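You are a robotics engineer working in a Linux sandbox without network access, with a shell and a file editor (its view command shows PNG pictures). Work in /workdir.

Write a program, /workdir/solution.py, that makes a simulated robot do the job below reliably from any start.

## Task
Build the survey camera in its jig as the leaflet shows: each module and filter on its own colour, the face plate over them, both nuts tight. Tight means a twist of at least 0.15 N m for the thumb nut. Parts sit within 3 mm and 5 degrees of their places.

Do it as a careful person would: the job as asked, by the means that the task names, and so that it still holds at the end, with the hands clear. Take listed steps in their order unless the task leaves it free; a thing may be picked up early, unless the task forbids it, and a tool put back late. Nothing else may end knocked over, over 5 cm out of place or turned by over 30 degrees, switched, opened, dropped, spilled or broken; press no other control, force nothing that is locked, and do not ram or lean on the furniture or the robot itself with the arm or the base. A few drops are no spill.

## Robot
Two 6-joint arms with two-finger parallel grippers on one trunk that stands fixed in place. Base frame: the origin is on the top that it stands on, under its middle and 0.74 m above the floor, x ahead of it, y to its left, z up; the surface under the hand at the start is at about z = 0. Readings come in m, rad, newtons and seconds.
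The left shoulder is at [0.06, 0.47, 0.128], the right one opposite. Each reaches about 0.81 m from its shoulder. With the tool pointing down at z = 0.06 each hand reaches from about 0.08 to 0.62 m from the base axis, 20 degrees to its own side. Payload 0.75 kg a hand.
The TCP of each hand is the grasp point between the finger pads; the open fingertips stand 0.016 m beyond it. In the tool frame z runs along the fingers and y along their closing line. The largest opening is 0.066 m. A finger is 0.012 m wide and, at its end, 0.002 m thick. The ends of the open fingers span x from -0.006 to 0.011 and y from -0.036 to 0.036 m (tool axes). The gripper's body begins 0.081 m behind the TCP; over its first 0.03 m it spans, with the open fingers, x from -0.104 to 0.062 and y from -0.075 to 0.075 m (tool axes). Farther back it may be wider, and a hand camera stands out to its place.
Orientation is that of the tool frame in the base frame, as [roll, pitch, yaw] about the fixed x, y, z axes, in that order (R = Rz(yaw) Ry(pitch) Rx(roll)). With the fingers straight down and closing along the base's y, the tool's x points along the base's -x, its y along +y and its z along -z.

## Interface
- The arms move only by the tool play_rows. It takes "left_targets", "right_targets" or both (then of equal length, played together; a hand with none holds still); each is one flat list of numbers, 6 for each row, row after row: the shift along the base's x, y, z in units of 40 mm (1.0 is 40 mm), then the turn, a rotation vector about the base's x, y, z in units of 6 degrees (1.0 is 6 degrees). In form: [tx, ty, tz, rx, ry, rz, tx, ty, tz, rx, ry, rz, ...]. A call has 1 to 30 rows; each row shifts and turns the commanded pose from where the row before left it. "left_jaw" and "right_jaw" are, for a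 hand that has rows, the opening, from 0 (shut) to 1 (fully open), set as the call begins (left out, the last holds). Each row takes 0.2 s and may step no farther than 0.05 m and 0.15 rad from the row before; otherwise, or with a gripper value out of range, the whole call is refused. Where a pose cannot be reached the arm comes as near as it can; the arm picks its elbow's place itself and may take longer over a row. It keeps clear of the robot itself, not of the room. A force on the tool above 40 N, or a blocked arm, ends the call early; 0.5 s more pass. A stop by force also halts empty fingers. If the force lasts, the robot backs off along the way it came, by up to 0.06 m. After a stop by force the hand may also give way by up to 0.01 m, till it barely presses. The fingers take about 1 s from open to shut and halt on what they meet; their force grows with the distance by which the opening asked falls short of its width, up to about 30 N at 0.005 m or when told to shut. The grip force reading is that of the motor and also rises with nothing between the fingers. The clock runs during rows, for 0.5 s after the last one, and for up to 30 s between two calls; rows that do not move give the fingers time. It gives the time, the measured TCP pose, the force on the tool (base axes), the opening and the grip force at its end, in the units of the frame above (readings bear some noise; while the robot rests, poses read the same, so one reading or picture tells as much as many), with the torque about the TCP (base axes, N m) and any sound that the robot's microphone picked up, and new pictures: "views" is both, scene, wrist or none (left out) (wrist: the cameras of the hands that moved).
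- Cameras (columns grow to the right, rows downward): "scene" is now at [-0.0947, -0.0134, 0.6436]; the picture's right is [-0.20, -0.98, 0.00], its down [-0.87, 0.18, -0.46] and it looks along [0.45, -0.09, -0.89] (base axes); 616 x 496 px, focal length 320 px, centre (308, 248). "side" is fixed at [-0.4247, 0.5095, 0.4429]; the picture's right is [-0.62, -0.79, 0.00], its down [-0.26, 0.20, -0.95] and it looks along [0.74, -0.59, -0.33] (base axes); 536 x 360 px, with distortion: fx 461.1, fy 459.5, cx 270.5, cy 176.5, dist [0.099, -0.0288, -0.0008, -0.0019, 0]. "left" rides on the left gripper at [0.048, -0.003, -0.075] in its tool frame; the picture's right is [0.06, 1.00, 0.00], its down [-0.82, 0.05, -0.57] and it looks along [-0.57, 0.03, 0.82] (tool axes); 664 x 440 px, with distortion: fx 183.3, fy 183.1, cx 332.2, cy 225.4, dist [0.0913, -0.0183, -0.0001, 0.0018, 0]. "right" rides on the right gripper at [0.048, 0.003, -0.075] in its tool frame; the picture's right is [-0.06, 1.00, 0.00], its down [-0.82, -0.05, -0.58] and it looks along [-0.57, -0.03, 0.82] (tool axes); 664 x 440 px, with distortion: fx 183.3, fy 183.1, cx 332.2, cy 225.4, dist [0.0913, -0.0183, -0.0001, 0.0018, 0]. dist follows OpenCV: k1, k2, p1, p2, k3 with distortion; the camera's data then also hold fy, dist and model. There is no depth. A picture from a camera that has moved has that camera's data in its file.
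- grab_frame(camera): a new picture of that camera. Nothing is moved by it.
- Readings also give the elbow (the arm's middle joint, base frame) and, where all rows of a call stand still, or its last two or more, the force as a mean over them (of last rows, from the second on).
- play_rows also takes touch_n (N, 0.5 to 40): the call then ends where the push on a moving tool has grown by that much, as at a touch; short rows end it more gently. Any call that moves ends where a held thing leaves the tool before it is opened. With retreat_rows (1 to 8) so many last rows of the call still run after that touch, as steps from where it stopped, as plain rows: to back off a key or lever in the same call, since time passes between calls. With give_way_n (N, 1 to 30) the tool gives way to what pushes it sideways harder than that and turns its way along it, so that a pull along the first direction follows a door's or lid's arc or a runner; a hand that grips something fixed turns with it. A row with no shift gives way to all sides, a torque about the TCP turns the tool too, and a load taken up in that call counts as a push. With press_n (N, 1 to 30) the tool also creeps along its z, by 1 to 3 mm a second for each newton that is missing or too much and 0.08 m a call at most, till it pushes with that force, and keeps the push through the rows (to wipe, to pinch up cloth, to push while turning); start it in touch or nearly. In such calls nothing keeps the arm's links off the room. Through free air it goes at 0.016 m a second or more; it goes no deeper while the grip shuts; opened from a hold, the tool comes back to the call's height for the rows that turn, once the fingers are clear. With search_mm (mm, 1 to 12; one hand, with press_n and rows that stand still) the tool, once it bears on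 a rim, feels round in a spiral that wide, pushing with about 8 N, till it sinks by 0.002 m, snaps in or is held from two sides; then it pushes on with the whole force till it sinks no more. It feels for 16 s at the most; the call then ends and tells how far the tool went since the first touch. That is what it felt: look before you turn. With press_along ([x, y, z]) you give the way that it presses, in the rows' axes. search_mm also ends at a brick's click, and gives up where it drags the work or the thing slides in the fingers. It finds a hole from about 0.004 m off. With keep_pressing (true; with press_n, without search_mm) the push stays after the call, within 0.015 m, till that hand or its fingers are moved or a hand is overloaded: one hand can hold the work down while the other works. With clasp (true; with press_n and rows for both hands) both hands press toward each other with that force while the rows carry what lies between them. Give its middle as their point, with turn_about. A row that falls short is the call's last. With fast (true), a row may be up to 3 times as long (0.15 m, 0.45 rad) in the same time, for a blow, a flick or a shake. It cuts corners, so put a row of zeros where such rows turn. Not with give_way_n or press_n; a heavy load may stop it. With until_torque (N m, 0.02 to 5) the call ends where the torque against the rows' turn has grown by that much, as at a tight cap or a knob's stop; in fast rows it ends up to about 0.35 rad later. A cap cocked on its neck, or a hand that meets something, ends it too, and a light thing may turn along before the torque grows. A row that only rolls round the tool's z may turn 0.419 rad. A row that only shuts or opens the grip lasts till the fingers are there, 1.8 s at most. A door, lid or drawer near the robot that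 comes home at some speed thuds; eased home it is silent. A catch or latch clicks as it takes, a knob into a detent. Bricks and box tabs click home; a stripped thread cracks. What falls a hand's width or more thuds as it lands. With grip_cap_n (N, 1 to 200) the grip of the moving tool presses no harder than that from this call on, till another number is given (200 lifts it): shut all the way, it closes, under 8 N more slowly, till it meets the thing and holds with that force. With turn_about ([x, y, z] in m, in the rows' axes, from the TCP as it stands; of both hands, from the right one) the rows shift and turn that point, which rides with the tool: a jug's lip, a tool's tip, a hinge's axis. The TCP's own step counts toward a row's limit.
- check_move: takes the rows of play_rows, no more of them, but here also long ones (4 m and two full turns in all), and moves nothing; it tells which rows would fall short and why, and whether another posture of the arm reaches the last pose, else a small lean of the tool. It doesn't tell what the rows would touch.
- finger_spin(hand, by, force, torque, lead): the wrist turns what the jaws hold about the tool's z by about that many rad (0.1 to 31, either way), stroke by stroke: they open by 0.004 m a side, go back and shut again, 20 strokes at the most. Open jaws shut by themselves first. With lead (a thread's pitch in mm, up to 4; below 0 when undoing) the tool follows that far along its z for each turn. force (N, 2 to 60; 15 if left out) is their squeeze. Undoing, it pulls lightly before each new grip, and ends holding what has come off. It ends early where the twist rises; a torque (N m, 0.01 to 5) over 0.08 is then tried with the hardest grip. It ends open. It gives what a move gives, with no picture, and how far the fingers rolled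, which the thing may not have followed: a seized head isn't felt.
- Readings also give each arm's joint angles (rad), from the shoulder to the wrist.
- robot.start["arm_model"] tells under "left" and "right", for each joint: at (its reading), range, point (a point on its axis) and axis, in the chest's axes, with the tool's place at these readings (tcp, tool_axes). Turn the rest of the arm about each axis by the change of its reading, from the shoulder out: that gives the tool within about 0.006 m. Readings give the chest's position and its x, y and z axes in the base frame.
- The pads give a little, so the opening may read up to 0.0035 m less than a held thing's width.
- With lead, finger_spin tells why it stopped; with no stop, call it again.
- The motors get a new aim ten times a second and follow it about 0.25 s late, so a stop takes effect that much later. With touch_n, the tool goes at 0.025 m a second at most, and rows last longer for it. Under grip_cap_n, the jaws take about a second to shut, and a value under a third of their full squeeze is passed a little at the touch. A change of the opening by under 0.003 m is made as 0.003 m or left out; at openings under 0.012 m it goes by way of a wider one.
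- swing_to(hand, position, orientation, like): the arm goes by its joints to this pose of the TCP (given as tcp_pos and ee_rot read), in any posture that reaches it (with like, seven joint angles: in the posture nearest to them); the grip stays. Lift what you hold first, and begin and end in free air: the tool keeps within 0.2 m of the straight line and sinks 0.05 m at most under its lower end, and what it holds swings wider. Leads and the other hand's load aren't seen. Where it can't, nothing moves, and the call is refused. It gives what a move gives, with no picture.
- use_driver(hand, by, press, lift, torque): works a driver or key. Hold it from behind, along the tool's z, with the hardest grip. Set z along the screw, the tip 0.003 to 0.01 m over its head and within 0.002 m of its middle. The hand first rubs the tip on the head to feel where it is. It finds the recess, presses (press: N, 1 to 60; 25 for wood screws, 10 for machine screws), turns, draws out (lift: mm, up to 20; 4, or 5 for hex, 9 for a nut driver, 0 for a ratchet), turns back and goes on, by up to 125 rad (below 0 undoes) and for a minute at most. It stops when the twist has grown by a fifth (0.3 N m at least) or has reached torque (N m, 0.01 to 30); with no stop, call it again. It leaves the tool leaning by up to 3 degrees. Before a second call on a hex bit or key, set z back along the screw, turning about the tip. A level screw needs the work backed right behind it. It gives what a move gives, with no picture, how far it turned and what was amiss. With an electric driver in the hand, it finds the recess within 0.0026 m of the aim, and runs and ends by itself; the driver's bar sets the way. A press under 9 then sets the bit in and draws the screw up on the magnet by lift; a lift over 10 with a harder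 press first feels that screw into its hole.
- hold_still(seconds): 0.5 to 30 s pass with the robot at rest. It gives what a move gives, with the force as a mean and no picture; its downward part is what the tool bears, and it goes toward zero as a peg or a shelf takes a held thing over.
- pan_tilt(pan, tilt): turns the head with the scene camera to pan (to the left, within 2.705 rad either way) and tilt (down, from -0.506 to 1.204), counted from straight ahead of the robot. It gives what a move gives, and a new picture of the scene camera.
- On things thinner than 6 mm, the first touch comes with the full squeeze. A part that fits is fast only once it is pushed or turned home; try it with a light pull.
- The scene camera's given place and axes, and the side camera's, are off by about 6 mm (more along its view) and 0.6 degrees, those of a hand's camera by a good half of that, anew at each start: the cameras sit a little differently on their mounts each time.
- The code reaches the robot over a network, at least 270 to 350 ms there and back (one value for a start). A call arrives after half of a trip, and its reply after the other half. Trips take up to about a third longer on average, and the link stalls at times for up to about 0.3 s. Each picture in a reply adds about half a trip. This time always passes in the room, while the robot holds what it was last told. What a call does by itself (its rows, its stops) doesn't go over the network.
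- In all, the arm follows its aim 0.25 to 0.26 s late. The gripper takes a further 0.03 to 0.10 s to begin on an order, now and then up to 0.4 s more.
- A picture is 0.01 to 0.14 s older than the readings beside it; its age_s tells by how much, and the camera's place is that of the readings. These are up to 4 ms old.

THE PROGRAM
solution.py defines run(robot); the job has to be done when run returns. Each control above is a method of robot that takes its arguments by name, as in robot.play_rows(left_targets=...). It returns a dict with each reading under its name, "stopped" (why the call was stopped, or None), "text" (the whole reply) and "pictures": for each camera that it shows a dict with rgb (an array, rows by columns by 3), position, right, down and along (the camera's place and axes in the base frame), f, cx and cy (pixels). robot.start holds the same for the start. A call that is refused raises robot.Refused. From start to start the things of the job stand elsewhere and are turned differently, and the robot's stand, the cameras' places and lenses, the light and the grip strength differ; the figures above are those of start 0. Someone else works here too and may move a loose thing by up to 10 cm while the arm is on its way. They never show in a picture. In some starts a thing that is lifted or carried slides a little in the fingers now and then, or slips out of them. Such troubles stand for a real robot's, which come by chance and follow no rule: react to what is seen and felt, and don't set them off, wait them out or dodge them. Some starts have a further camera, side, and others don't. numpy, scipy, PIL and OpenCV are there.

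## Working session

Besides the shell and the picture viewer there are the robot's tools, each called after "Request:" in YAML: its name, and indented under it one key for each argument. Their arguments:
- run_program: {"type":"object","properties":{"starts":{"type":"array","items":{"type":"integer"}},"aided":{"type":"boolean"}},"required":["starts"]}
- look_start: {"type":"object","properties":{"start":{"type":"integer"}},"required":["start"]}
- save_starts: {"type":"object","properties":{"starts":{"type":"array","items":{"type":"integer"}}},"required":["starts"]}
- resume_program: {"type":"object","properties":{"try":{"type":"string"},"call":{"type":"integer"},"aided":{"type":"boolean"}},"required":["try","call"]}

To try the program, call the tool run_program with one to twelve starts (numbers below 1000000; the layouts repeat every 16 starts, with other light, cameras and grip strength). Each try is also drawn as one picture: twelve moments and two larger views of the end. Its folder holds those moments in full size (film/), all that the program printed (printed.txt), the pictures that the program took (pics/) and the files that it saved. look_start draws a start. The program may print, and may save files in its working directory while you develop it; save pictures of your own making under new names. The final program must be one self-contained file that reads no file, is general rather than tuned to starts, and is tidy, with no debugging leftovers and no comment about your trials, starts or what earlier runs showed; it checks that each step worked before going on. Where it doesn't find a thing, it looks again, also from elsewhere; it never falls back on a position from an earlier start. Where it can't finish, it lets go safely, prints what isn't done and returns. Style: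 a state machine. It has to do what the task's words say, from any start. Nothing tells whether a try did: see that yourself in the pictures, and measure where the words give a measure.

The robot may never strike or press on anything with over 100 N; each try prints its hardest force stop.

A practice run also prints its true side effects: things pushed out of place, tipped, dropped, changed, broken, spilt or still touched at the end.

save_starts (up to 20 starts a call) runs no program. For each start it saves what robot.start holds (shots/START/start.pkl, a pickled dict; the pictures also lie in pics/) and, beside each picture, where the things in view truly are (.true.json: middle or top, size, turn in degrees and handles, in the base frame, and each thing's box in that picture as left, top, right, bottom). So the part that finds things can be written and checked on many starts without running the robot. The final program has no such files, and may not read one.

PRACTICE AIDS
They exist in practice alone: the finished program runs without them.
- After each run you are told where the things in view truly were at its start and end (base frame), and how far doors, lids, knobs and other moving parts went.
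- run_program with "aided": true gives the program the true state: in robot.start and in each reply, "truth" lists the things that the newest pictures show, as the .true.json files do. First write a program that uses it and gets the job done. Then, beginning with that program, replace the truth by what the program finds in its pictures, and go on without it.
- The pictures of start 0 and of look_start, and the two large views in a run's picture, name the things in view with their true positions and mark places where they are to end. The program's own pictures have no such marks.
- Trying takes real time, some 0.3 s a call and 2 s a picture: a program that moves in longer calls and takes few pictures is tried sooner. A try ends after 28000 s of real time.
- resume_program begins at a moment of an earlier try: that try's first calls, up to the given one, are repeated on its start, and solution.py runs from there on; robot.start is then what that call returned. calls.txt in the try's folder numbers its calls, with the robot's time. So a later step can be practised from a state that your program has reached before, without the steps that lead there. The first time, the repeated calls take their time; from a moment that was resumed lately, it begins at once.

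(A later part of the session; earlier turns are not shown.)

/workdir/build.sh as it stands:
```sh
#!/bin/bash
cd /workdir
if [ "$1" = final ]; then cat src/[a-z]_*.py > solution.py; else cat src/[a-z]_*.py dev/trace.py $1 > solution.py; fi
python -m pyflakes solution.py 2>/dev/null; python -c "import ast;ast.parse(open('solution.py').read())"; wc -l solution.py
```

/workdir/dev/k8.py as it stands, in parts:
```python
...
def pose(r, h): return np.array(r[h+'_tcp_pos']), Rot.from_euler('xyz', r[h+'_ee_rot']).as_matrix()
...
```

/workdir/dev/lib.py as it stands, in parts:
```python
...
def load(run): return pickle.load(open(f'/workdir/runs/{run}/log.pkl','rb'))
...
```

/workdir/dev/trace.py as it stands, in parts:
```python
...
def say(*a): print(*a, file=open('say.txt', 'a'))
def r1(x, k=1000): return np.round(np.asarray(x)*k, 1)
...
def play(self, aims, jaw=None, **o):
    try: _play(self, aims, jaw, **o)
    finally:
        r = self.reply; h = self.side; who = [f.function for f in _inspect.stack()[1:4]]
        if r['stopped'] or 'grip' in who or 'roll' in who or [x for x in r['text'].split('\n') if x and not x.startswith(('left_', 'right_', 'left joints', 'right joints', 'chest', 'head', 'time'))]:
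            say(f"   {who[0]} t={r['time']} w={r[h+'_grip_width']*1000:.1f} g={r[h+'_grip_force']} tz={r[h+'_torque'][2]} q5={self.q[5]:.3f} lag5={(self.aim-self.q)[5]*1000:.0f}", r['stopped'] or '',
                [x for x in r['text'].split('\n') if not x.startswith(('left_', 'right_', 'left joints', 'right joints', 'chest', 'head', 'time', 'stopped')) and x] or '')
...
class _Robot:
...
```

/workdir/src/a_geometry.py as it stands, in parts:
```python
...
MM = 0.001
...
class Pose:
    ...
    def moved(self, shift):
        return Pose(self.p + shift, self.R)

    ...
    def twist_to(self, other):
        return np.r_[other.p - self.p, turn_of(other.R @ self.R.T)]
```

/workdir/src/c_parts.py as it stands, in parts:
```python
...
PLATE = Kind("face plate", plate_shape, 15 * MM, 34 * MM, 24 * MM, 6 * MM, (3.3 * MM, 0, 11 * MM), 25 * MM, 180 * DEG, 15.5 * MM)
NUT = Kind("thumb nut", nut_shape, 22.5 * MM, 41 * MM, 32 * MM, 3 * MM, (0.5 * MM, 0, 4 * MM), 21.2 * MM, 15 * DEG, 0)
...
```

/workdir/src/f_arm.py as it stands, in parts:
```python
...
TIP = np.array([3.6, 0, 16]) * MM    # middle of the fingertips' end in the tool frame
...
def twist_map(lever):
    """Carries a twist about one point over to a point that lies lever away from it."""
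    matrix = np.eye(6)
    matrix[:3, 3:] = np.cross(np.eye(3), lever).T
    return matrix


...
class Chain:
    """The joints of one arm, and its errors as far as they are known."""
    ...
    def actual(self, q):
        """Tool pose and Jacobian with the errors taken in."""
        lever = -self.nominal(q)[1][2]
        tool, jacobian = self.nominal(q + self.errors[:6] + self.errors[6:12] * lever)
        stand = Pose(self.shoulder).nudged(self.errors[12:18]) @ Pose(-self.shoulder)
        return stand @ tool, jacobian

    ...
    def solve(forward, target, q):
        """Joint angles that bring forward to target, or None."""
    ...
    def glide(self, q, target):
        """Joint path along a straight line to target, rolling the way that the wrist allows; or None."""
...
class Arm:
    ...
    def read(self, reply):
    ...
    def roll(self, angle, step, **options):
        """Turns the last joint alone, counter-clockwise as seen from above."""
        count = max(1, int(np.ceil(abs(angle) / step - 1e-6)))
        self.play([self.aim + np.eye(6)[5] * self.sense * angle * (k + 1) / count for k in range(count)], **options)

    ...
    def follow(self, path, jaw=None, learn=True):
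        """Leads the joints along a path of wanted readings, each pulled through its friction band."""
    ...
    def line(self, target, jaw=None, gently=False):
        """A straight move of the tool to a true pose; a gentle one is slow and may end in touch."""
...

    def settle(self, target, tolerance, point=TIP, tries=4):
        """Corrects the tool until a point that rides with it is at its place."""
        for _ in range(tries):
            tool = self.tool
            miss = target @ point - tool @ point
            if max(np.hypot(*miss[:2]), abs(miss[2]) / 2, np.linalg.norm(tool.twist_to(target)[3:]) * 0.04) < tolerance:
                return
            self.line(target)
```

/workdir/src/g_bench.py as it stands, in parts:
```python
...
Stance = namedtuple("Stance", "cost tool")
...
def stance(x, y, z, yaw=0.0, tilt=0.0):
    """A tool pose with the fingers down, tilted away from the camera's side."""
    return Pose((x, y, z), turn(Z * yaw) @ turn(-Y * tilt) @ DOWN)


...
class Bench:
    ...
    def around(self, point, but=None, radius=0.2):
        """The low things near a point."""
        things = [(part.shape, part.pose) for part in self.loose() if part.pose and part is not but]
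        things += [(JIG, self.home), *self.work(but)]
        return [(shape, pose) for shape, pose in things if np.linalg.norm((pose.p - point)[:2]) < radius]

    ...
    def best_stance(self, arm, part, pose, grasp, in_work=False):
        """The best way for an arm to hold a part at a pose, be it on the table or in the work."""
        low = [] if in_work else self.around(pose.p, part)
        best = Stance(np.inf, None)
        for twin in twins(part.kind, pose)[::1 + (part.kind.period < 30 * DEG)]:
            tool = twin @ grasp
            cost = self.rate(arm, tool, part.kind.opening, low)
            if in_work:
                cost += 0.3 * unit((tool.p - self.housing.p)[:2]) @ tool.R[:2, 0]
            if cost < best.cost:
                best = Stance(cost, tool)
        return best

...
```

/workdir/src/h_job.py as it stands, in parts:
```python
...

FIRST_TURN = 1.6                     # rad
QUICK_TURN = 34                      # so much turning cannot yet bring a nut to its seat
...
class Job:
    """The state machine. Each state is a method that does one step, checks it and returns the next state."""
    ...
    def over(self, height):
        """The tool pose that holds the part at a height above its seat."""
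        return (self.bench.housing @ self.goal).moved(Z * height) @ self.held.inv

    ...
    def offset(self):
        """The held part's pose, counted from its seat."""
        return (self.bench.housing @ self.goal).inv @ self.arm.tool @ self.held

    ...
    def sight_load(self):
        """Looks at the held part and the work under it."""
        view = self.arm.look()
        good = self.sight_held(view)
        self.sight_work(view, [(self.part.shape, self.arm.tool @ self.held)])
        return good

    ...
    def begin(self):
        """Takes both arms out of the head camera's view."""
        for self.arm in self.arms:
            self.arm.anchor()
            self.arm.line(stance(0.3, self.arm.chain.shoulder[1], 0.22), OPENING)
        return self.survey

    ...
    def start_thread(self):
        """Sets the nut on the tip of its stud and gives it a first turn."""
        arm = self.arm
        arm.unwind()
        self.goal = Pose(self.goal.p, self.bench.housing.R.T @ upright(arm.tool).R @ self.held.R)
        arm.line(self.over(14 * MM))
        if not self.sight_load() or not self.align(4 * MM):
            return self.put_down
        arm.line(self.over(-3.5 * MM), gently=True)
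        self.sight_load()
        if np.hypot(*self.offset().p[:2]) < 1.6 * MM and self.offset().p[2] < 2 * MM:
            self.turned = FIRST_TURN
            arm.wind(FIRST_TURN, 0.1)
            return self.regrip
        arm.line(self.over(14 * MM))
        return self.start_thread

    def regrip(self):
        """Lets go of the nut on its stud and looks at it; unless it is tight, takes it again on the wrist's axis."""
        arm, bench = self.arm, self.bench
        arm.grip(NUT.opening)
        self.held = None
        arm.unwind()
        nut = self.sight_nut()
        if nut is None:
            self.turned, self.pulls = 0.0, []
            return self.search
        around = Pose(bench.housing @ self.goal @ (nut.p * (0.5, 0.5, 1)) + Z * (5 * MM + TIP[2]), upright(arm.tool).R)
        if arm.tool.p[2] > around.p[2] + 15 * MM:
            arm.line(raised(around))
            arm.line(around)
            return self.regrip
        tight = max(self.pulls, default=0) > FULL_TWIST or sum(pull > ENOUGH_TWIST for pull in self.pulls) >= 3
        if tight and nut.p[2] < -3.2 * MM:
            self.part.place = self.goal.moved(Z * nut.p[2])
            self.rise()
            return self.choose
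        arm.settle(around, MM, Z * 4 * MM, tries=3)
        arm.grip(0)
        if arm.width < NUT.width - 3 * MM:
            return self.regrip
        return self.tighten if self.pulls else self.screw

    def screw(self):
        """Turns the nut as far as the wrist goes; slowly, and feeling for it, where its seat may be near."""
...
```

```bash
cd /workdir && grep -v "^   " runs/029_start56/say.txt | cut -c1-190; tail -3 runs/029_start56/calls.txt | cut -c1-300
```

```text
BEGIN None left c0 t=0.0 cpu=0 
arrive         t 13.9 read [289.1 -42.7 120.8] aim-read [ 0.3 -2.2 14.4] lag [  1. -12. -26.  -0.   8.   0.] q5 0.15 F [-3.3, 8.5, -2.5]
still          t 15.0 read [289.1 -42.8 120.8] aim-read [ 0.2 -2.  14.3] lag [  1. -12. -25.   0.   9.  -0.] q5 0.15 F [0.1, 0.1, 0.3]
still          t 16.1 read [289.2 -42.8 120.8] aim-read [ 0.1 -2.  14.3] lag [  1. -12. -25.   0.   9.   0.] q5 0.15 F [0.3, 0.0, 0.9]
still          t 17.3 read [289.2 -42.9 120.8] aim-read [ 0.1 -1.9 14.4] lag [  1. -12. -25.   0.   9.  -0.] q5 0.15 F [1.2, -2.3, 2.3]
unwind         t 19.6 read [289.5 -44.5 126.5] aim-read [-0.1 -0.3  8.7] lag [  1. -21.  11.  -2.  -9.  12.] q5 2.84 F [-1.3, 3.2, 0.9]
still          t 20.6 read [289.8 -44.2 125.9] aim-read [-0.6 -0.3  9.2] lag [  1. -22.  10.   0.  -8.   3.] q5 2.85 F [3.7, -6.4, 4.2]
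down10         t 22.5 read [290.  -45.1 105.4] aim-read [ 0.1 -1.  21.8] lag [  1. -33. -12.  -1.   6.  -1.] q5 2.85 F [6.2, -13.9, 2.3]
down5g         t 24.6 read [290.3 -45.9 102.3] aim-read [-0.3 -0.4 15.2] lag [  1. -28.   2.   0.  -0.  -1.] q5 2.85 F [-5.2, 11.2, -3.6]
still          t 25.7 read [290.4 -46.1 104.2] aim-read [-0.4 -0.4 13.3] lag [  0. -28.   9.   2.  -6.  -1.] q5 2.85 F [-5.8, 15.5, -3.7]
still          t 26.7 read [290.3 -46.2 104.4] aim-read [-0.3 -0.3 13.1] lag [ -0. -29.  11.   2.  -7.  -1.] q5 2.85 F [-5.5, 14.9, -4.2]
still          t 27.8 read [290.2 -46.3 104.5] aim-read [-0.2 -0.2 13. ] lag [ -0. -29.  11.   2.  -7.  -2.] q5 2.85 F [-5.4, 12.6, -4.3]
wind1.6        t 31.9 read [289.  -45.6 102.2] aim-read [ 0.9 -0.8 15.3] lag [  0. -31.   8.  -3.  -9.  -6.] q5 1.25 F [-6.3, 13.3, -5.1]
grip           t 33.5 read [289.2 -45.7 102.4] aim-read [ 0.7 -0.7 15.1] lag [  0. -32.  11.  -4. -10.  -4.] q5 1.25 F [0.4, -1.7, -0.4]
unwind         t 35.4 read [289.7 -45.8 101.2] aim-read [ 0.3 -0.6 16.3] lag [  0. -33.   9.  -1.  -7.  10.] q5 2.84 F [4.4, -10.9, 3.9]
still          t 36.5 read [289.5 -45.6  99.4] aim-read [ 0.5 -1.  18.2] lag [  0. -33.   2.  -2.  -4.   5.] q5 2.85 F [6.3, -15.3, 3.3]
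grip           t 38.1 read [289.7 -44.6  96.9] aim-read [ 0.2 -1.7 20.7] lag [  0. -34.  -5.   2.  -0.  -0.] q5 2.85 F [5.5, -10.4, 1.7]
wind1.1        t 39.9 read [290.2 -46.3 105.7] aim-read [-0.  -0.3 11.9] lag [  1. -31.  19.  -1. -14.  -4.] q5 1.75 F [-1.1, 1.1, 0.4]
wind1.1        t 41.6 read [290.2 -45.4 101.6] aim-read [-0.1 -1.1 15.9] lag [  1. -31.   5.   1.  -6.  -9.] q5 0.66 F [-6.0, 14.4, -5.0]
wind1.1        t 43.2 read [290.3 -46.3 105.3] aim-read [-0.4 -0.3 12.3] lag [  0. -32.  20.   1. -14. -11.] q5 -0.44 F [4.8, -10.1, 4.5]
wind1.1        t 45.0 read [289.8 -44.6  95.9] aim-read [ 0.1 -1.8 21.6] lag [  1. -35.  -6.   2.  -0.  -7.] q5 -1.54 F [6.8, -15.7, 2.4]
wind1.1        t 46.7 read [289.6 -45.8  99.4] aim-read [ 0.3 -0.6 18.1] lag [ -0. -33.   2.   0.  -2.  -8.] q5 -2.64 F [7.5, -15.1, 4.4]
roll1.1        t 48.1 read [289.9 -45.6  96.1] aim-read [ 0.1 -0.9 21.5] lag [ -0. -34.  -7.   2.   5.  10.] q5 -1.56 F [8.1, -16.9, 2.8]
roll1.1        t 49.6 read [289.6 -45.4  97.9] aim-read [ 0.4 -1.4 19.7] lag [ -1. -33.  -4.   2.  -0.  10.] q5 -0.46 F [-2.7, 5.2, -3.3]
roll1.1        t 51.1 read [289.8 -45.5 103.1] aim-read [ 0.3 -1.1 14.5] lag [ -0. -31.  10.   1. -11.  14.] q5 0.64 F [-3.0, 7.2, -2.3]
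roll1.1        t 52.8 read [288.9 -45.6  99.4] aim-read [ 1.2 -0.9 18.1] lag [ -0. -31.  -2.  -3.  -2.   3.] q5 1.75 F [-5.0, 7.6, -3.3]
roll1.1        t 54.2 read [289.4 -45.4  96.2] aim-read [ 0.6 -1.1 21.4] lag [  0. -34.  -7.  -1.   3.  14.] q5 2.84 F [7.0, -17.1, 2.3]
roll slow      t 57.3 read [289.1 -43.4  93. ] aim-read [ 0.9 -3.  24.5] lag [  0. -33. -21.   1.   5.  -9.] q5 1.76 F [-2.9, 7.0, -5.0]
roll slow      t 60.4 read [289.7 -46.4 108.4] aim-read [ 0.4 -0.4  9.2] lag [  1. -30.  26.  -3. -21.  -5.] q5 0.65 F [-7.6, 15.6, -3.6]
roll slow      t 63.5 read [289.4 -45.5 101.4] aim-read [ 0.5 -1.2 16.2] lag [  0. -32.   7.  -1.  -9.  -4.] q5 -0.45 F [-1.5, 1.7, -0.3]
roll slow      t 66.6 read [290.  -45.1  99.8] aim-read [-0.1 -1.5 17.7] lag [  0. -34.   4.   2.  -7.  -7.] q5 -1.54 F [-1.8, 5.7, -3.1]
roll slow      t 69.6 read [289.5 -44.8  94.9] aim-read [ 0.4 -1.6 22.7] lag [  0. -33. -14.   1.   7.  -6.] q5 -2.64 F [-2.1, 5.2, -3.9]
up15           t 71.7 read [289.9 -45.4 111.5] aim-read [-0.4 -0.7 15.6] lag [  1. -37.  19.   1. -14.   2.] q5 -2.65 F [6.5, -12.0, 3.1]
unwind         t 75.5 read [289.2 -45.4 106.8] aim-read [ 0.3 -0.3 20.1] lag [  0. -36.   1.  -2.  -1.  10.] q5 2.84 F [2.9, -6.4, 0.7]
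still          t 76.5 read [290.2 -45.3 111.8] aim-read [-0.8 -0.5 15.1] lag [  1. -34.  14.   1.  -9.   5.] q5 2.84 F [-4.1, 9.5, -3.4]
down10         t 78.4 read [290.  -45.9 101.6] aim-read [ 0.2 -0.6 16.4] lag [  0. -37.  16.   0. -12.  -2.] q5 2.85 F [-6.1, 13.4, -4.7]
down5g         t 80.6 read [289.6 -45.4  97.8] aim-read [ 0.4 -1.7 15. ] lag [  1. -26.  -0.  -0.  -6.   0.] q5 2.84 F [-6.3, 15.2, -3.3]
still          t 81.7 read [289.7 -46.1  98.2] aim-read [ 0.4 -1.1 14.6] lag [  0. -28.   4.  -1.  -6.   0.] q5 2.84 F [6.0, -12.2, 4.0]
still          t 82.8 read [289.6 -46.1  98.1] aim-read [ 0.4 -1.1 14.7] lag [  0. -28.   4.  -1.  -6.   0.] q5 2.84 F [5.6, -11.6, 3.6]
still          t 83.8 read [289.5 -46.1  97.9] aim-read [ 0.5 -1.  15. ] lag [  0. -28.   3.  -1.  -5.   0.] q5 2.84 F [4.3, -9.0, 2.9]
wind1.6        t 87.9 read [289.9 -46.4  96.7] aim-read [ 0.1 -0.9 16.2] lag [  0. -28.  -1.   0.  -0.  -3.] q5 1.25 F [6.6, -13.2, 2.8]
grip           t 89.4 read [290.  -46.3  96.4] aim-read [ 0.1 -0.9 16.5] lag [  0. -27.  -4.   0.   2.  -1.] q5 1.25 F [0.4, -2.7, 0.4]
unwind         t 91.7 read [289.8 -45.8  98. ] aim-read [ 0.1 -1.2 14.9] lag [  0. -27.   1.   1.  -4.   4.] q5 2.85 F [-5.0, 12.0, -4.1]
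still          t 92.7 read [289.8 -45.9  98.1] aim-read [ 0.1 -1.1 14.8] lag [  0. -27.   1.   0.  -3.   4.] q5 2.85 F [-2.6, 5.9, -1.2]
grip           t 94.2 read [290.  -46.2  96.7] aim-read [-0.1 -0.9 16.1] lag [  1. -28.  -1.   0.   0.   4.] q5 2.85 F [5.8, -12.2, 3.7]
wind1.1        t 95.9 read [289.7 -46.4  98.5] aim-read [ 0.3 -0.7 14.3] lag [  1. -28.   4.  -2.  -4. -11.] q5 1.76 F [4.4, -8.8, 2.9]
wind1.1        t 97.5 read [289.7 -46.6 101.5] aim-read [ 0.3 -0.5 11.4] lag [  0. -26.  10.  -2.  -9.  -9.] q5 0.66 F [-7.3, 18.1, -4.3]
wind1.1        t 99.2 read [290.2 -46.2 100.7] aim-read [-0.3 -1.  12.2] lag [  1. -27.  11.  -0. -10. -11.] q5 -0.44 F [-4.0, 9.6, -3.3]
wind1.1        t 100.9 read [290.2 -46.4 102.5] aim-read [-0.2 -1.  10.4] lag [  1. -28.  18.  -0. -16.  -8.] q5 -1.54 F [1.7, -3.6, 1.6]
wind1.1        t 102.8 read [290.2 -45.6  95.1] aim-read [-0.3 -1.5 17.8] lag [  0. -30.  -4.   3.   0.  -3.] q5 -2.65 F [2.8, -3.7, -0.5]
roll1.1        t 104.4 read [290.5 -46.3  99.2] aim-read [-0.5 -1.  13.7] lag [  1. -30.  10.   2.  -8.  10.] q5 -1.56 F [4.9, -10.9, 3.2]
roll1.1        t 106.0 read [290.3 -46.   98.3] aim-read [-0.4 -1.3 14.6] lag [  0. -29.   6.   3.  -7.   6.] q5 -0.46 F [0.4, 1.6, -0.4]
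roll1.1        t 107.5 read [289.9 -45.9  98.4] aim-read [ 0.1 -1.3 14.5] lag [  0. -29.   7.   1.  -8.  11.] q5 0.64 F [-0.3, -0.4, 0.5]
roll1.1        t 108.9 read [289.8 -46.4 102.1] aim-read [ 0.2 -0.8 10.8] lag [  0. -26.  13.  -1. -12.  11.] q5 1.74 F [-7.5, 18.4, -4.0]
roll1.1        t 110.4 read [289.7 -46.1  94.8] aim-read [ 0.3 -1.  18.2] lag [  1. -30.  -4.  -2.   1.  14.] q5 2.84 F [5.9, -14.5, 3.7]
roll slow      t 113.5 read [290.1 -46.1  98.2] aim-read [-0.1 -1.  14.7] lag [  0. -28.   5.   1.  -5.  -7.] q5 1.76 F [-2.9, 5.1, -2.1]
roll slow      t 116.5 read [289.5 -46.3  95.9] aim-read [ 0.5 -1.  17. ] lag [  0. -30.  -1.  -2.  -1.  -8.] q5 0.66 F [7.2, -12.8, 3.1]
roll slow      t 119.7 read [290.  -46.3  95.6] aim-read [-0.1 -1.  17.2] lag [  0. -30.  -1.   1.   0.  -3.] q5 -0.45 F [6.6, -14.3, 3.7]
roll slow      t 122.8 read [289.5 -45.1  91.4] aim-read [ 0.5 -2.2 21.5] lag [  0. -30. -16.   2.   6.  -5.] q5 -1.55 F [1.6, -4.0, -0.8]
roll slow      t 125.9 read [289.8 -45.2  93.2] aim-read [ 0.1 -1.8 19.7] lag [  1. -30. -10.   2.   3.  -4.] q5 -2.65 F [8.7, -15.3, 3.0]
up15           t 127.8 read [290.1 -45.3 109.7] aim-read [-0.4 -0.9 14.7] lag [  1. -29.   6.   0.  -6.  -1.] q5 -2.65 F [2.7, -5.9, 2.1]
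unwind         t 131.5 read [289.5 -45.  104.7] aim-read [ 0.2 -1.2 19.6] lag [  1. -34.  -2.  -1.  -2.  11.] q5 2.84 F [-4.3, 8.5, -5.0]
z-1            t 132.6 read [290.  -46.2 109.8] aim-read [-0.3 -0.  13.5] lag [  1. -36.  24.  -1. -15.   4.] q5 2.85 F [3.5, -8.6, 2.4]
z-1            t 133.7 read [289.9 -45.8 107.2] aim-read [-0.2 -0.3 15.1] lag [  1. -39.  23.  -2. -16.   4.] q5 2.85 F [4.9, -11.7, 4.3]
z-1            t 134.8 read [289.9 -45.7 107. ] aim-read [-0.2 -0.4 14.3] lag [  1. -40.  29.  -2. -20.   4.] q5 2.85 F [4.7, -11.6, 4.4]
z-1            t 135.8 read [289.9 -45.8 103.4] aim-read [-0.2 -0.3 16.9] lag [  1. -44.  27.  -2. -18.   4.] q5 2.85 F [5.6, -12.8, 3.1]
z-1            t 136.9 read [289.3 -44.5  93.6] aim-read [ 0.4 -1.7 25.8] lag [  1. -49.   6.  -1.  -8.   4.] q5 2.85 F [8.9, -21.9, 2.5]
z-1            t 138.0 read [289.2 -44.2  93.1] aim-read [ 0.5 -2.  25.3] lag [  2. -49.   8.  -2. -11.   4.] q5 2.85 F [3.1, -4.4, -2.1]
z-1            t 139.0 read [289.4 -44.4  92.3] aim-read [ 0.3 -1.7 25.1] lag [  1. -51.  13.  -1. -13.   4.] q5 2.85 F [9.4, -21.5, 2.3]
z-1            t 140.2 read [289.5 -44.4  92.5] aim-read [ 0.1 -1.6 23.8] lag [  1. -52.  18.  -2. -16.   4.] q5 2.85 F [7.6, -16.6, 1.6]
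z-1            t 141.3 read [289.8 -44.9  91. ] aim-read [-0.  -1.2 24.4] lag [  1. -53.  19.  -2. -14.   4.] q5 2.85 F [8.8, -20.1, 3.2]
z-1            t 142.3 read [289.9 -45.2  91. ] aim-read [-0.2 -0.8 23.3] lag [  2. -54.  25.  -2. -17.   4.] q5 2.85 F [6.0, -13.9, 1.0]
z-1            t 143.4 read [289.6 -45.1  86.8] aim-read [ 0.3 -1.2 26.6] lag [  1. -56.  18.  -2. -13.   4.] q5 2.85 F [10.1, -21.3, 2.0]
z-1            t 144.5 read [289.6 -45.1  86.8] aim-read [ 0.3 -1.2 25.7] lag [  1. -57.  22.  -2. -16.   4.] q5 2.85 F [4.8, -9.5, -0.3]
z-1            t 145.5 read [289.6 -45.4  87.1] aim-read [ 0.2 -0.8 24.3] lag [  1. -58.  29.  -2. -20.   4.] q5 2.85 F [9.4, -17.9, 2.2]
z-1            t 146.6 read [289.2 -44.6  82.4] aim-read [ 0.5 -1.5 28. ] lag [  1. -60.  19.  -2. -15.   4.] q5 2.85 F [10.4, -23.7, 1.6]
z1             t 147.7 read [288.7 -43.5  80.8] aim-read [ 1.  -2.6 30.5] lag [  1. -54.  -1.  -2.  -4.   4.] q5 2.85 F [12.1, -26.0, 2.5]
z1             t 148.8 read [288.7 -43.4  81.2] aim-read [ 1.  -2.6 31.1] lag [  1. -50. -10.  -3.   2.   4.] q5 2.85 F [0.7, 0.0, -5.6]
z1             t 149.8 read [288.7 -43.6  84.5] aim-read [ 1.  -2.6 28.8] lag [  1. -48.  -7.  -2.  -1.   3.] q5 2.85 F [-1.5, 2.5, -5.4]
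z1             t 150.9 read [288.9 -43.9  85.8] aim-read [ 0.9 -2.3 28.6] lag [  1. -46.  -8.  -2.   1.   4.] q5 2.85 F [-2.1, 4.2, -5.2]
z1             t 152.0 read [289.3 -44.5  90.8] aim-read [ 0.5 -1.7 24.6] lag [  1. -43.  -2.  -2.  -2.   4.] q5 2.85 F [-4.1, 8.0, -4.8]
z1             t 153.1 read [289.5 -44.8  93.9] aim-read [ 0.3 -1.3 22.5] lag [  1. -40.   1.  -2.  -2.   4.] q5 2.85 F [-3.4, 9.4, -6.1]
z1             t 154.2 read [289.8 -45.6 102.4] aim-read [-0.2 -0.3 14.9] lag [  1. -36.  18.  -2. -12.   2.] q5 2.85 F [-4.6, 10.3, -3.4]
z1             t 155.3 read [289.8 -45.7 102.5] aim-read [-0.2 -0.3 15.8] lag [  1. -34.  12.  -2.  -8.   2.] q5 2.85 F [-1.2, 2.2, -1.1]
z1             t 156.4 read [289.8 -45.6 102.6] aim-read [-0.2 -0.4 16.6] lag [  1. -33.   7.  -2.  -4.   2.] q5 2.85 F [-0.7, 3.3, -2.6]
z1             t 157.5 read [289.8 -45.5 105.5] aim-read [-0.1 -0.6 14.8] lag [  2. -29.   5.  -2.  -4.   3.] q5 2.85 F [-7.6, 15.6, -3.9]
z1             t 158.7 read [290.  -45.7 110.3] aim-read [-0.3 -0.4 11.1] lag [  2. -26.  11.  -3.  -9.   3.] q5 2.85 F [-8.2, 18.9, -3.4]
z1             t 159.7 read [290.  -45.8 114.8] aim-read [-0.3 -0.4  7.7] lag [  1. -23.  18.  -2. -14.   3.] q5 2.85 F [-9.3, 20.2, -4.1]
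z1             t 160.8 read [290.2 -45.8 115.3] aim-read [-0.6 -0.3  8.1] lag [  2. -22.  15.  -3. -10.   3.] q5 2.85 F [-9.6, 19.1, -4.4]
z1             t 161.9 read [290.1 -46.  117.4] aim-read [-0.5  0.   6.9] lag [  2. -23.  20.  -2. -13.   3.] q5 2.85 F [-10.0, 20.4, -5.3]
time: 161.9
left_tcp_pos: [0.2901, -0.046, 0.1174]
left_ee_rot: [3.135, 0.021, -1.445]
left_wrist_force: [-10.0, 20.4, -5.3]
left_torque: [-0.27, -0.13, 0.01]
left_grip_width: 0.0201
left_grip_force: 0.0
left_joint angles: [1.15, 0.918, 0.0, 0.473, 0.0, 1.773, 2.847]
left_elbow: [0.172, 0.2188, 0.263]
right_tcp_pos: [0.3011, -0.4695, 0.217]
right_ee_rot: [-3.14, -0.009, 3.138]
right_wrist_force: [0.1, 0.1, 0.2]
right_torque: [0.03, -0.02, 0.02]
right_grip_width: 0.066
right_grip_force: 0.2
right_joint angles: [0.003, -0.382, 0.0, 1.993, -0.002, 1.541, 0.007]
right_elbow: [0.0029, -0.4699, 0.4289]
left joints allow a turn about the tool's z of: [5.76, -0.175]
chest position: [0.0002, -0.0001, 0.1279]
chest axes: [[1.0, 0.0, 0.0], [0.0, 1.0, 0.0], [0.0, 0.0, 1.0]]
head pan, tilt: [-0.216, 1.141]
91 159.7 s play_rows
92 160.8 s play_rows
93 161.9 s play_rows
```

```bash
cd /workdir && cat > dev/x_trim.py <<'EOF'

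FREE = [0, 2, 3, 4, 5]
def trim(chain, q, target, point):
    q = q.copy(); weight = np.array([1, 1, 1, .01, .01, .01])
    for _ in range(3):
        tool, jacobian = chain.actual(q)
        slopes = twist_map(tool.R @ point) @ jacobian
        miss = np.r_[target @ point - tool @ point, tool.twist_to(target)[3:]]
        q[FREE] += np.linalg.lstsq(slopes[:, FREE] * weight[:, None], miss * weight, rcond=None)[0]
    return q
def run(robot):
    j = JOB[0] = Job(_Robot(robot)); j.begin(); rng = np.random.default_rng(1); rec = []
    for a in j.arms:
        sgn = np.sign(a.chain.shoulder[1]); j.arm = a
        for y in (0.088, 0.0, -0.048):
            base = stance(0.28, y*sgn, 0.1, -sgn*1.0)
            a.follow(a.chain.glide(a.q, base.moved(Z*0.02))); a.line(base)
            for method in ('line', 'trim'):
                a.line(base.moved(Z*0.02)); a.line(base)
                for k in range(12):
                    target = base.moved(np.r_[rng.uniform(-1.5, 1.5, 2), (-6, -1, 0, 5)[k % 4]+rng.uniform(-1, 1)]*MM)
                    q0 = a.q.copy()
                    if method == 'line': a.line(target); q = Chain.solve(a.chain.actual, target, q0)
                    else:
                        q = trim(a.chain, a.q, target, TIP); a.follow(list(np.linspace(a.q, q, 3)[1:]))
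                    e = a.tool @ TIP - target @ TIP
                    rec.append((a.side, y, method, e, a.tool.twist_to(target)[3:], q0, q, a.q.copy(), a.aim.copy(), a.friction.state.copy()))
                    say(a.side, y, method, 'err', r1(e), 'tilt', r1(a.tool.twist_to(target)[3:]).round(0), 'want', r1(q-q0).round(0), 'qerr', r1(a.q-q).round(0), 'q2', round(a.q[2], 2))
                a.play([a.aim]); z = []
                for k in range(6): a.roll(1.0*(-1)**k, 0.3); z.append((a.tool @ TIP))
                say(a.side, y, method, 'roll z', r1(np.array(z)[:, 2]))
        a.follow(a.chain.glide(a.q, stance(0.3, sgn*0.47, 0.22)))
    pickle.dump(rec, open('rec.pkl', 'wb'))
EOF
./build.sh dev/x_trim.py
```

```text
1767 solution.py
```

Request:
run_program:
  starts: [56,58]
  aided: true

```text
start 56: the program ran to its end; ended at 520 s after 270 calls; force stops 0; side effects: none; picture: runs/030_start56/film.png
truly, at the start (base frame, m): blue camera module middle [0.296, 0.213, 0.02], turned -125.0 degrees; blue lens filter middle [0.357, -0.131, 0.009], turned 92.0 degrees; green camera module middle [0.309, 0.298, 0.02], turned -106.0 degrees; green lens filter middle [0.397, 0.025, 0.009], turned 44.0 degrees; red camera module middle [0.185, 0.047, 0.02], turned 90.0 degrees; red lens filter middle [0.47, -0.024, 0.009], turned 0.0 degrees; purple camera module middle [0.083, 0.255, 0.02], turned 140.0 degrees; purple lens filter middle [0.149, -0.222, 0.009], turned 126.0 degrees; face plate middle [0.346, -0.387, 0.013], turned -24.0 degrees; thumb nut middle [0.285, 0.142, 0.011], turned -81.0 degrees; thumb nut middle [0.208, 0.226, 0.011], turned -16.0 degrees; tablet computer middle [0.663, -0.5, 0.004], turned -86.0 degrees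; camera housing middle [0.288, 0.02, 0.032], turned -90.0 degrees
truly, at the end (base frame, m): blue camera module middle [0.296, 0.213, 0.02], turned -125.0 degrees; blue lens filter middle [0.357, -0.131, 0.009], turned 92.0 degrees; green camera module middle [0.309, 0.298, 0.02], turned -106.0 degrees; green lens filter middle [0.397, 0.025, 0.009], turned 44.0 degrees; red camera module middle [0.185, 0.047, 0.02], turned 90.0 degrees; red lens filter middle [0.47, -0.024, 0.009], turned 0.0 degrees; purple camera module middle [0.083, 0.255, 0.02], turned 140.0 degrees; purple lens filter middle [0.149, -0.222, 0.009], turned 126.0 degrees; face plate middle [0.346, -0.387, 0.013], turned -24.0 degrees; thumb nut middle [0.285, 0.142, 0.011], turned -81.0 degrees; thumb nut middle [0.208, 0.226, 0.011], turned -16.0 degrees; torch middle [0.663, 0.54, 0.022], turned -94.0 degrees; tablet computer middle [0.663, -0.5, 0.004], turned -86.0 degrees

start 58: the program ran to its end; ended at 507 s after 270 calls; force stops 0; side effects: none; picture: runs/030_start58/film.png
truly, at the start (base frame, m): blue camera module middle [0.3, 0.259, 0.02], turned -95.0 degrees; blue lens filter middle [0.186, 0.109, 0.009], turned -63.0 degrees; green camera module middle [0.45, 0.226, 0.02], turned -87.0 degrees; green lens filter middle [0.321, -0.048, 0.009], turned -144.0 degrees; red camera module middle [0.435, 0.122, 0.02], turned -4.0 degrees; red lens filter middle [0.1, -0.052, 0.009], turned 82.0 degrees; purple camera module middle [0.424, 0.454, 0.02], turned -165.0 degrees; purple lens filter middle [0.074, -0.182, 0.009], turned -10.0 degrees; face plate middle [0.392, -0.272, 0.013], turned -116.0 degrees; thumb nut middle [0.026, 0.314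, 0.011], turned 121.0 degrees; thumb nut middle [0.236, 0.265, 0.011], turned -95.0 degrees; tablet computer middle [0.663, -0.45, 0.004], turned -86.0 degrees; camera housing middle [0.288, 0.07, 0.032], turned -90.0 degrees; power bank middle [0.663, -0.77, 0.008], turned -94.0 degrees
truly, at the end (base frame, m): blue camera module middle [0.3, 0.259, 0.02], turned -95.0 degrees; blue lens filter middle [0.186, 0.109, 0.009], turned -63.0 degrees; green camera module middle [0.45, 0.226, 0.02], turned -87.0 degrees; green lens filter middle [0.321, -0.048, 0.009], turned -144.0 degrees; red camera module middle [0.435, 0.122, 0.02], turned -4.0 degrees; red lens filter middle [0.1, -0.052, 0.009], turned 82.0 degrees; purple camera module middle [0.424, 0.454, 0.02], turned -165.0 degrees; purple lens filter middle [0.074, -0.182, 0.009], turned -10.0 degrees; face plate middle [0.392, -0.272, 0.013], turned -116.0 degrees; thumb nut middle [0.026, 0.314, 0.011], turned 121.0 degrees; thumb nut middle [0.236, 0.265, 0.011], turned -95.0 degrees; tablet computer middle [0.663, -0.45, 0.004], turned -86.0 degrees; torch middle [0.663, 0.59, 0.022], turned -94.0 degrees; camera housing middle [0.288, 0.07, 0.032], turned -90.0 degrees
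```

```bash
cd /workdir; cat > dev/n2.py <<'EOF'
import pickle,glob,sys,numpy as np
np.set_printoptions(precision=2,suppress=True,linewidth=200)
R=[(d[-2:],*r) for d in sorted(glob.glob(f'/workdir/runs/{sys.argv[1]}*')) for r in pickle.load(open(d+'/rec.pkl','rb'))]
for y in sorted({r[2] for r in R})[::-1]:
  for m in sorted({r[3] for r in R}):
    S=[r for r in R if r[2]==y and r[3]==m]; e=np.array([r[4] for r in S])*1000; t=np.array([r[5] for r in S])*1000; qe=np.array([r[8]-r[7] for r in S])*1000
    print(y,m,'q2',round(S[0][7][2],2),'rms',np.sqrt((e**2).mean(0)),'max',np.abs(e).max(0),'tilt',np.abs(t).max(0),'qerr rms',np.sqrt((qe**2).mean(0)))
EOF
python dev/n2.py 030; grep "roll z" runs/030_start58/say.txt; grep "^left 0.0 " runs/030_start58/say.txt
```

```text
0.088 line q2 1.56 rms [0.61 0.78 1.01] max [1.97 2.1  2.27] tilt [5.38 4.12 5.56] qerr rms [1.58 3.03 3.92 1.37 3.38 2.73]
0.088 trim q2 1.57 rms [0.5  0.82 1.19] max [1.26 2.5  3.18] tilt [21.47 10.94  5.08] qerr rms [1.34 0.48 4.16 1.7  3.4  2.68]
0.0 line q2 1.1 rms [0.92 0.95 1.55] max [3.13 2.45 4.23] tilt [6.73 3.56 4.65] qerr rms [1.75 3.62 6.06 1.51 3.99 2.09]
0.0 trim q2 1.11 rms [0.7  0.67 1.37] max [2.5  1.68 2.88] tilt [18.44  7.13  5.72] qerr rms [1.29 0.51 4.64 1.41 4.23 3.  ]
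-0.048 line q2 0.71 rms [0.64 0.63 3.08] max [1.65 1.43 7.75] tilt [11.39  5.91  3.77] qerr rms [0.97 5.91 8.28 1.42 5.83 2.02]
-0.048 trim q2 0.69 rms [0.64 0.66 2.86] max [1.48 1.5  7.07] tilt [10.89  6.28  5.59] qerr rms [1.04 0.96 9.59 1.34 6.97 2.33]
left 0.088 line roll z [90.  90.2 90.3 90.4 90.5 90.6]
left 0.088 trim roll z [89.1 89.4 89.6 89.6 89.6 89.8]
left 0.0 line roll z [89.7 90.6 90.6 91.4 91.8 91.9]
left 0.0 trim roll z [89.2 89.1 89.2 89.4 89.5 90.7]
left -0.048 line roll z [88.6 90.4 86.5 86.7 87.2 87.4]
left -0.048 trim roll z [90.6 88.6 86.4 90.3 90.4 88.5]
right 0.088 line roll z [89.  89.1 89.6 89.5 89.7 89.7]
right 0.088 trim roll z [88.8 89.5 90.2 90.6 91.  91.1]
right 0.0 line roll z [89.8 90.7 90.9 90.9 91.6 91.7]
right 0.0 trim roll z [88.3 88.5 88.7 88.9 89.  90.4]
right -0.048 line roll z [85.9 84.6 86.5 86.3 86.3 88.3]
right -0.048 trim roll z [87.8 88.1 89.5 87.5 89.2 86.2]
left 0.0 line err [-1.   0.6 -1.5] tilt [0. 0. 0.] want [ -0.   7.   4.  -0. -12.   5.] qerr [ 1. -3. 11.  0. -8.  1.] q2 1.11
left 0.0 line err [-3.1 -1.2  1.7] tilt [2. 2. 1.] want [  3.  -7. -11.  -0.  19.   3.] qerr [ 7. -5.  2. -1. -1.  5.] q2 1.1
left 0.0 line err [-0.9 -0.3  3.4] tilt [ 3.  2. -3.] want [-12.   6.  -7.   1.   3. -10.] qerr [ 2. -6. -2. -1.  4.  5.] q2 1.09
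left 0.0 line err [ 0.6  0.  -1. ] tilt [-2. -1.  1.] want [ 1.  2. -5.  1.  7. -2.] qerr [-1.  3. -2. -0.  1. -2.] q2 1.08
left 0.0 line err [-0.4  0.7 -1.4] tilt [-3. -2.  0.] want [ -0.  13.   6.   0. -22.   0.] qerr [ 0.  1.  4. -0. -1. -0.] q2 1.09
left 0.0 line err [-0.3 -1.4 -0.4] tilt [4. 1. 0.] want [  3. -10.  -1.   0.   7.   3.] qerr [ 2.  2. -2.  0. -4.  2.] q2 1.09
left 0.0 line err [-0.6  0.3  1.4] tilt [-1. -2. -0.] want [ -4.   2. -10.  -0.  11.  -4.] qerr [ 0. -1. -2.  2.  6.  0.] q2 1.08
left 0.0 line err [1.5 1.3 0.7] tilt [-2.  0.  2.] want [ 3. -6. -2. -2.  6.  3.] qerr [-3. -1. -0. -1.  3. -4.] q2 1.08
left 0.0 line err [ 0.3  0.4 -2.2] tilt [2. 1. 2.] want [  2.   4.  33.   1. -38.   3.] qerr [ -1.  -1.   9.   0. -10.  -2.] q2 1.12
left 0.0 line err [ 0.2  1.2 -1.3] tilt [-2. -3. -1.] want [ -2.   1. -26.  -0.  27.  -1.] qerr [-2. -0.  5.  2. -1. -1.] q2 1.1
left 0.0 line err [-0.1 -0.5  2. ] tilt [ 2. -1.  1.] want [  2.   0. -11.  -2.   7.   1.] qerr [-0. -1. -6.  2.  5. -1.] q2 1.08
left 0.0 line err [-0.1 -0.6  1.3] tilt [4. 3. 1.] want [ 3. -3. -0. -2.  5.  4.] qerr [ 1. -3.  1. -1. -3. -0.] q2 1.08
left 0.0 line roll z [89.7 90.6 90.6 91.4 91.8 91.9]
left 0.0 trim err [ 0.  -1.7  2.9] tilt [18.  6. -2.] want [ -0.   0.  22.  -4. -38.  -1.] qerr [  0.   0. -10.   2.   5.   2.] q2 1.11
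left 0.0 trim err [ 0.3  0.7 -1.7] tilt [ 3.  2. -0.] want [  4.   0. -11.  -2.  25.   3.] qerr [-1. -0.  6. -1. -5. -0.] q2 1.1
left 0.0 trim err [-0.6 -1.2  1.4] tilt [12.  4.  0.] want [-2.  0. -6.  1.  0. -3.] qerr [ 1.  0. -5.  2.  2.  0.] q2 1.09
left 0.0 trim err [-0.  -0.5 -0.8] tilt [ 1.  1. -0.] want [ -1.   0. -12.  -2.  27.  -0.] qerr [ 1. -1.  4. -0. -6.  1.] q2 1.08
left 0.0 trim err [-0.8  0.5 -1.5] tilt [ 2.  1. -1.] want [ -2.   0.  32.   0. -35.  -2.] qerr [ 1. -0.  6. -0. -3.  2.] q2 1.12
left 0.0 trim err [0.3 0.3 2.4] tilt [ 3.  2. -0.] want [  1.   0. -20.   0.  16.   0.] qerr [-1.  0. -8. -1. 10. -0.] q2 1.09
left 0.0 trim err [0.5 0.1 0.8] tilt [5. 3. 1.] want [ 2.  0.  5.  1. -8.  2.] qerr [-1.  1. -4. -1.  4. -2.] q2 1.09
left 0.0 trim err [-0.4  0.2 -0.6] tilt [1. 2. 2.] want [ -1.   0. -16.   1.  20.   0.] qerr [ 1. -0.  2. -2. -1.  0.] q2 1.08
left 0.0 trim err [-0.6  0.5 -0.2] tilt [3. 4. 0.] want [ -6.   0.  34.   2. -40.  -5.] qerr [ 2. -0.  2. -2.  2.  2.] q2 1.11
left 0.0 trim err [-0.4  0.1 -1.2] tilt [ 6. -0.  1.] want [ -0.   0. -18.   2.  18.   0.] qerr [-0. -0.  4.  3. -4. -2.] q2 1.1
left 0.0 trim err [ 0.2 -0.1 -0.1] tilt [8. 1. 0.] want [ 1.  0. -2. -3.  0.  2.] qerr [-1.  0.  0.  3. -1. -2.] q2 1.1
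left 0.0 trim err [-0.1  0.4  0.6] tilt [ 5. -1. -0.] want [  3.   0. -18.  -3.  19.   4.] qerr [-1.  0. -2.  3.  4. -1.] q2 1.08
left 0.0 trim roll z [89.2 89.1 89.2 89.4 89.5 90.7]
```

```bash
cd /workdir && python - <<'EOF'
p='src/f_arm.py'; s=open(p).read()
s=s.replace('''    def settle(self, target''','''    def press(self, depth):
        """Lowers the tool by the shoulder alone, which pushes straight down on what it meets."""
        step = -np.eye(6)[1] * depth / self.chain.actual(self.q)[1][2, 1]
        self.follow([self.q + step * share for share in np.linspace(0, 1, int(depth / (3 * MM)) + 2)[1:]], learn=False)

    def settle(self, target''')
open(p,'w').write(s)
p='src/g_bench.py'; s=open(p).read()
s=s.replace('''        low = [] if in_work else self.around(pose.p, part)
        best = Stance(np.inf, None)
''','''        low = [] if in_work else self.around(pose.p, part)
        best = Stance(np.inf, None)
        spans = {other: np.linalg.norm(pose.p - other.chain.shoulder) for other in self.arms}
        if in_work and part.kind is NUT and spans[arm] > min(spans.values()) + 0.03:
            return best                          # a stretched arm is too unsteady to start a thread
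''')
open(p,'w').write(s)
p='src/h_job.py'; s=open(p).read()
s=s.replace('''        arm.line(self.over(-3.5 * MM), gently=True)
        self.sight_load()
        if np.hypot(*self.offset().p[:2]) < 1.6 * MM and self.offset().p[2] < 2 * MM:
''','''        arm.press(max(self.offset().p[2], 0) + PRESS + 1.5 * MM)
        self.sight_load()
        if np.hypot(*self.offset().p[:2]) < 1.5 * MM and self.offset().p[2] < 0:
''')
s=s.replace('''        if arm.width < NUT.width - 3 * MM:
            return self.regrip
''','''        if arm.width < NUT.width - 3 * MM:
            return self.regrip
        if self.turned < 2 * np.pi:
            arm.press(PRESS)
''')
s=s.replace('''FIRST_TURN = 1.6 ''','''PRESS = 6 * MM                       # a command this far below the stud's tip gives some 2 N
FIRST_TURN = 1.6 ''')
s=s.replace('"""Sets the nut on the tip of its stud','"""Presses the nut on the tip of its stud')
open(p,'w').write(s)
EOF
cat > dev/x_nuts_only.py <<'EOF'

_choose = Job.choose
def choose(self):
    loose = self.bench.loose
    self.bench.loose = lambda kind=None: [p for p in loose(kind) if p.kind in (PLATE, NUT)]
    try: return _choose(self)
    finally: del self.bench.loose
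Job.choose = choose
EOF
./build.sh dev/x_nuts_only.py
```

```text
1753 solution.py
```

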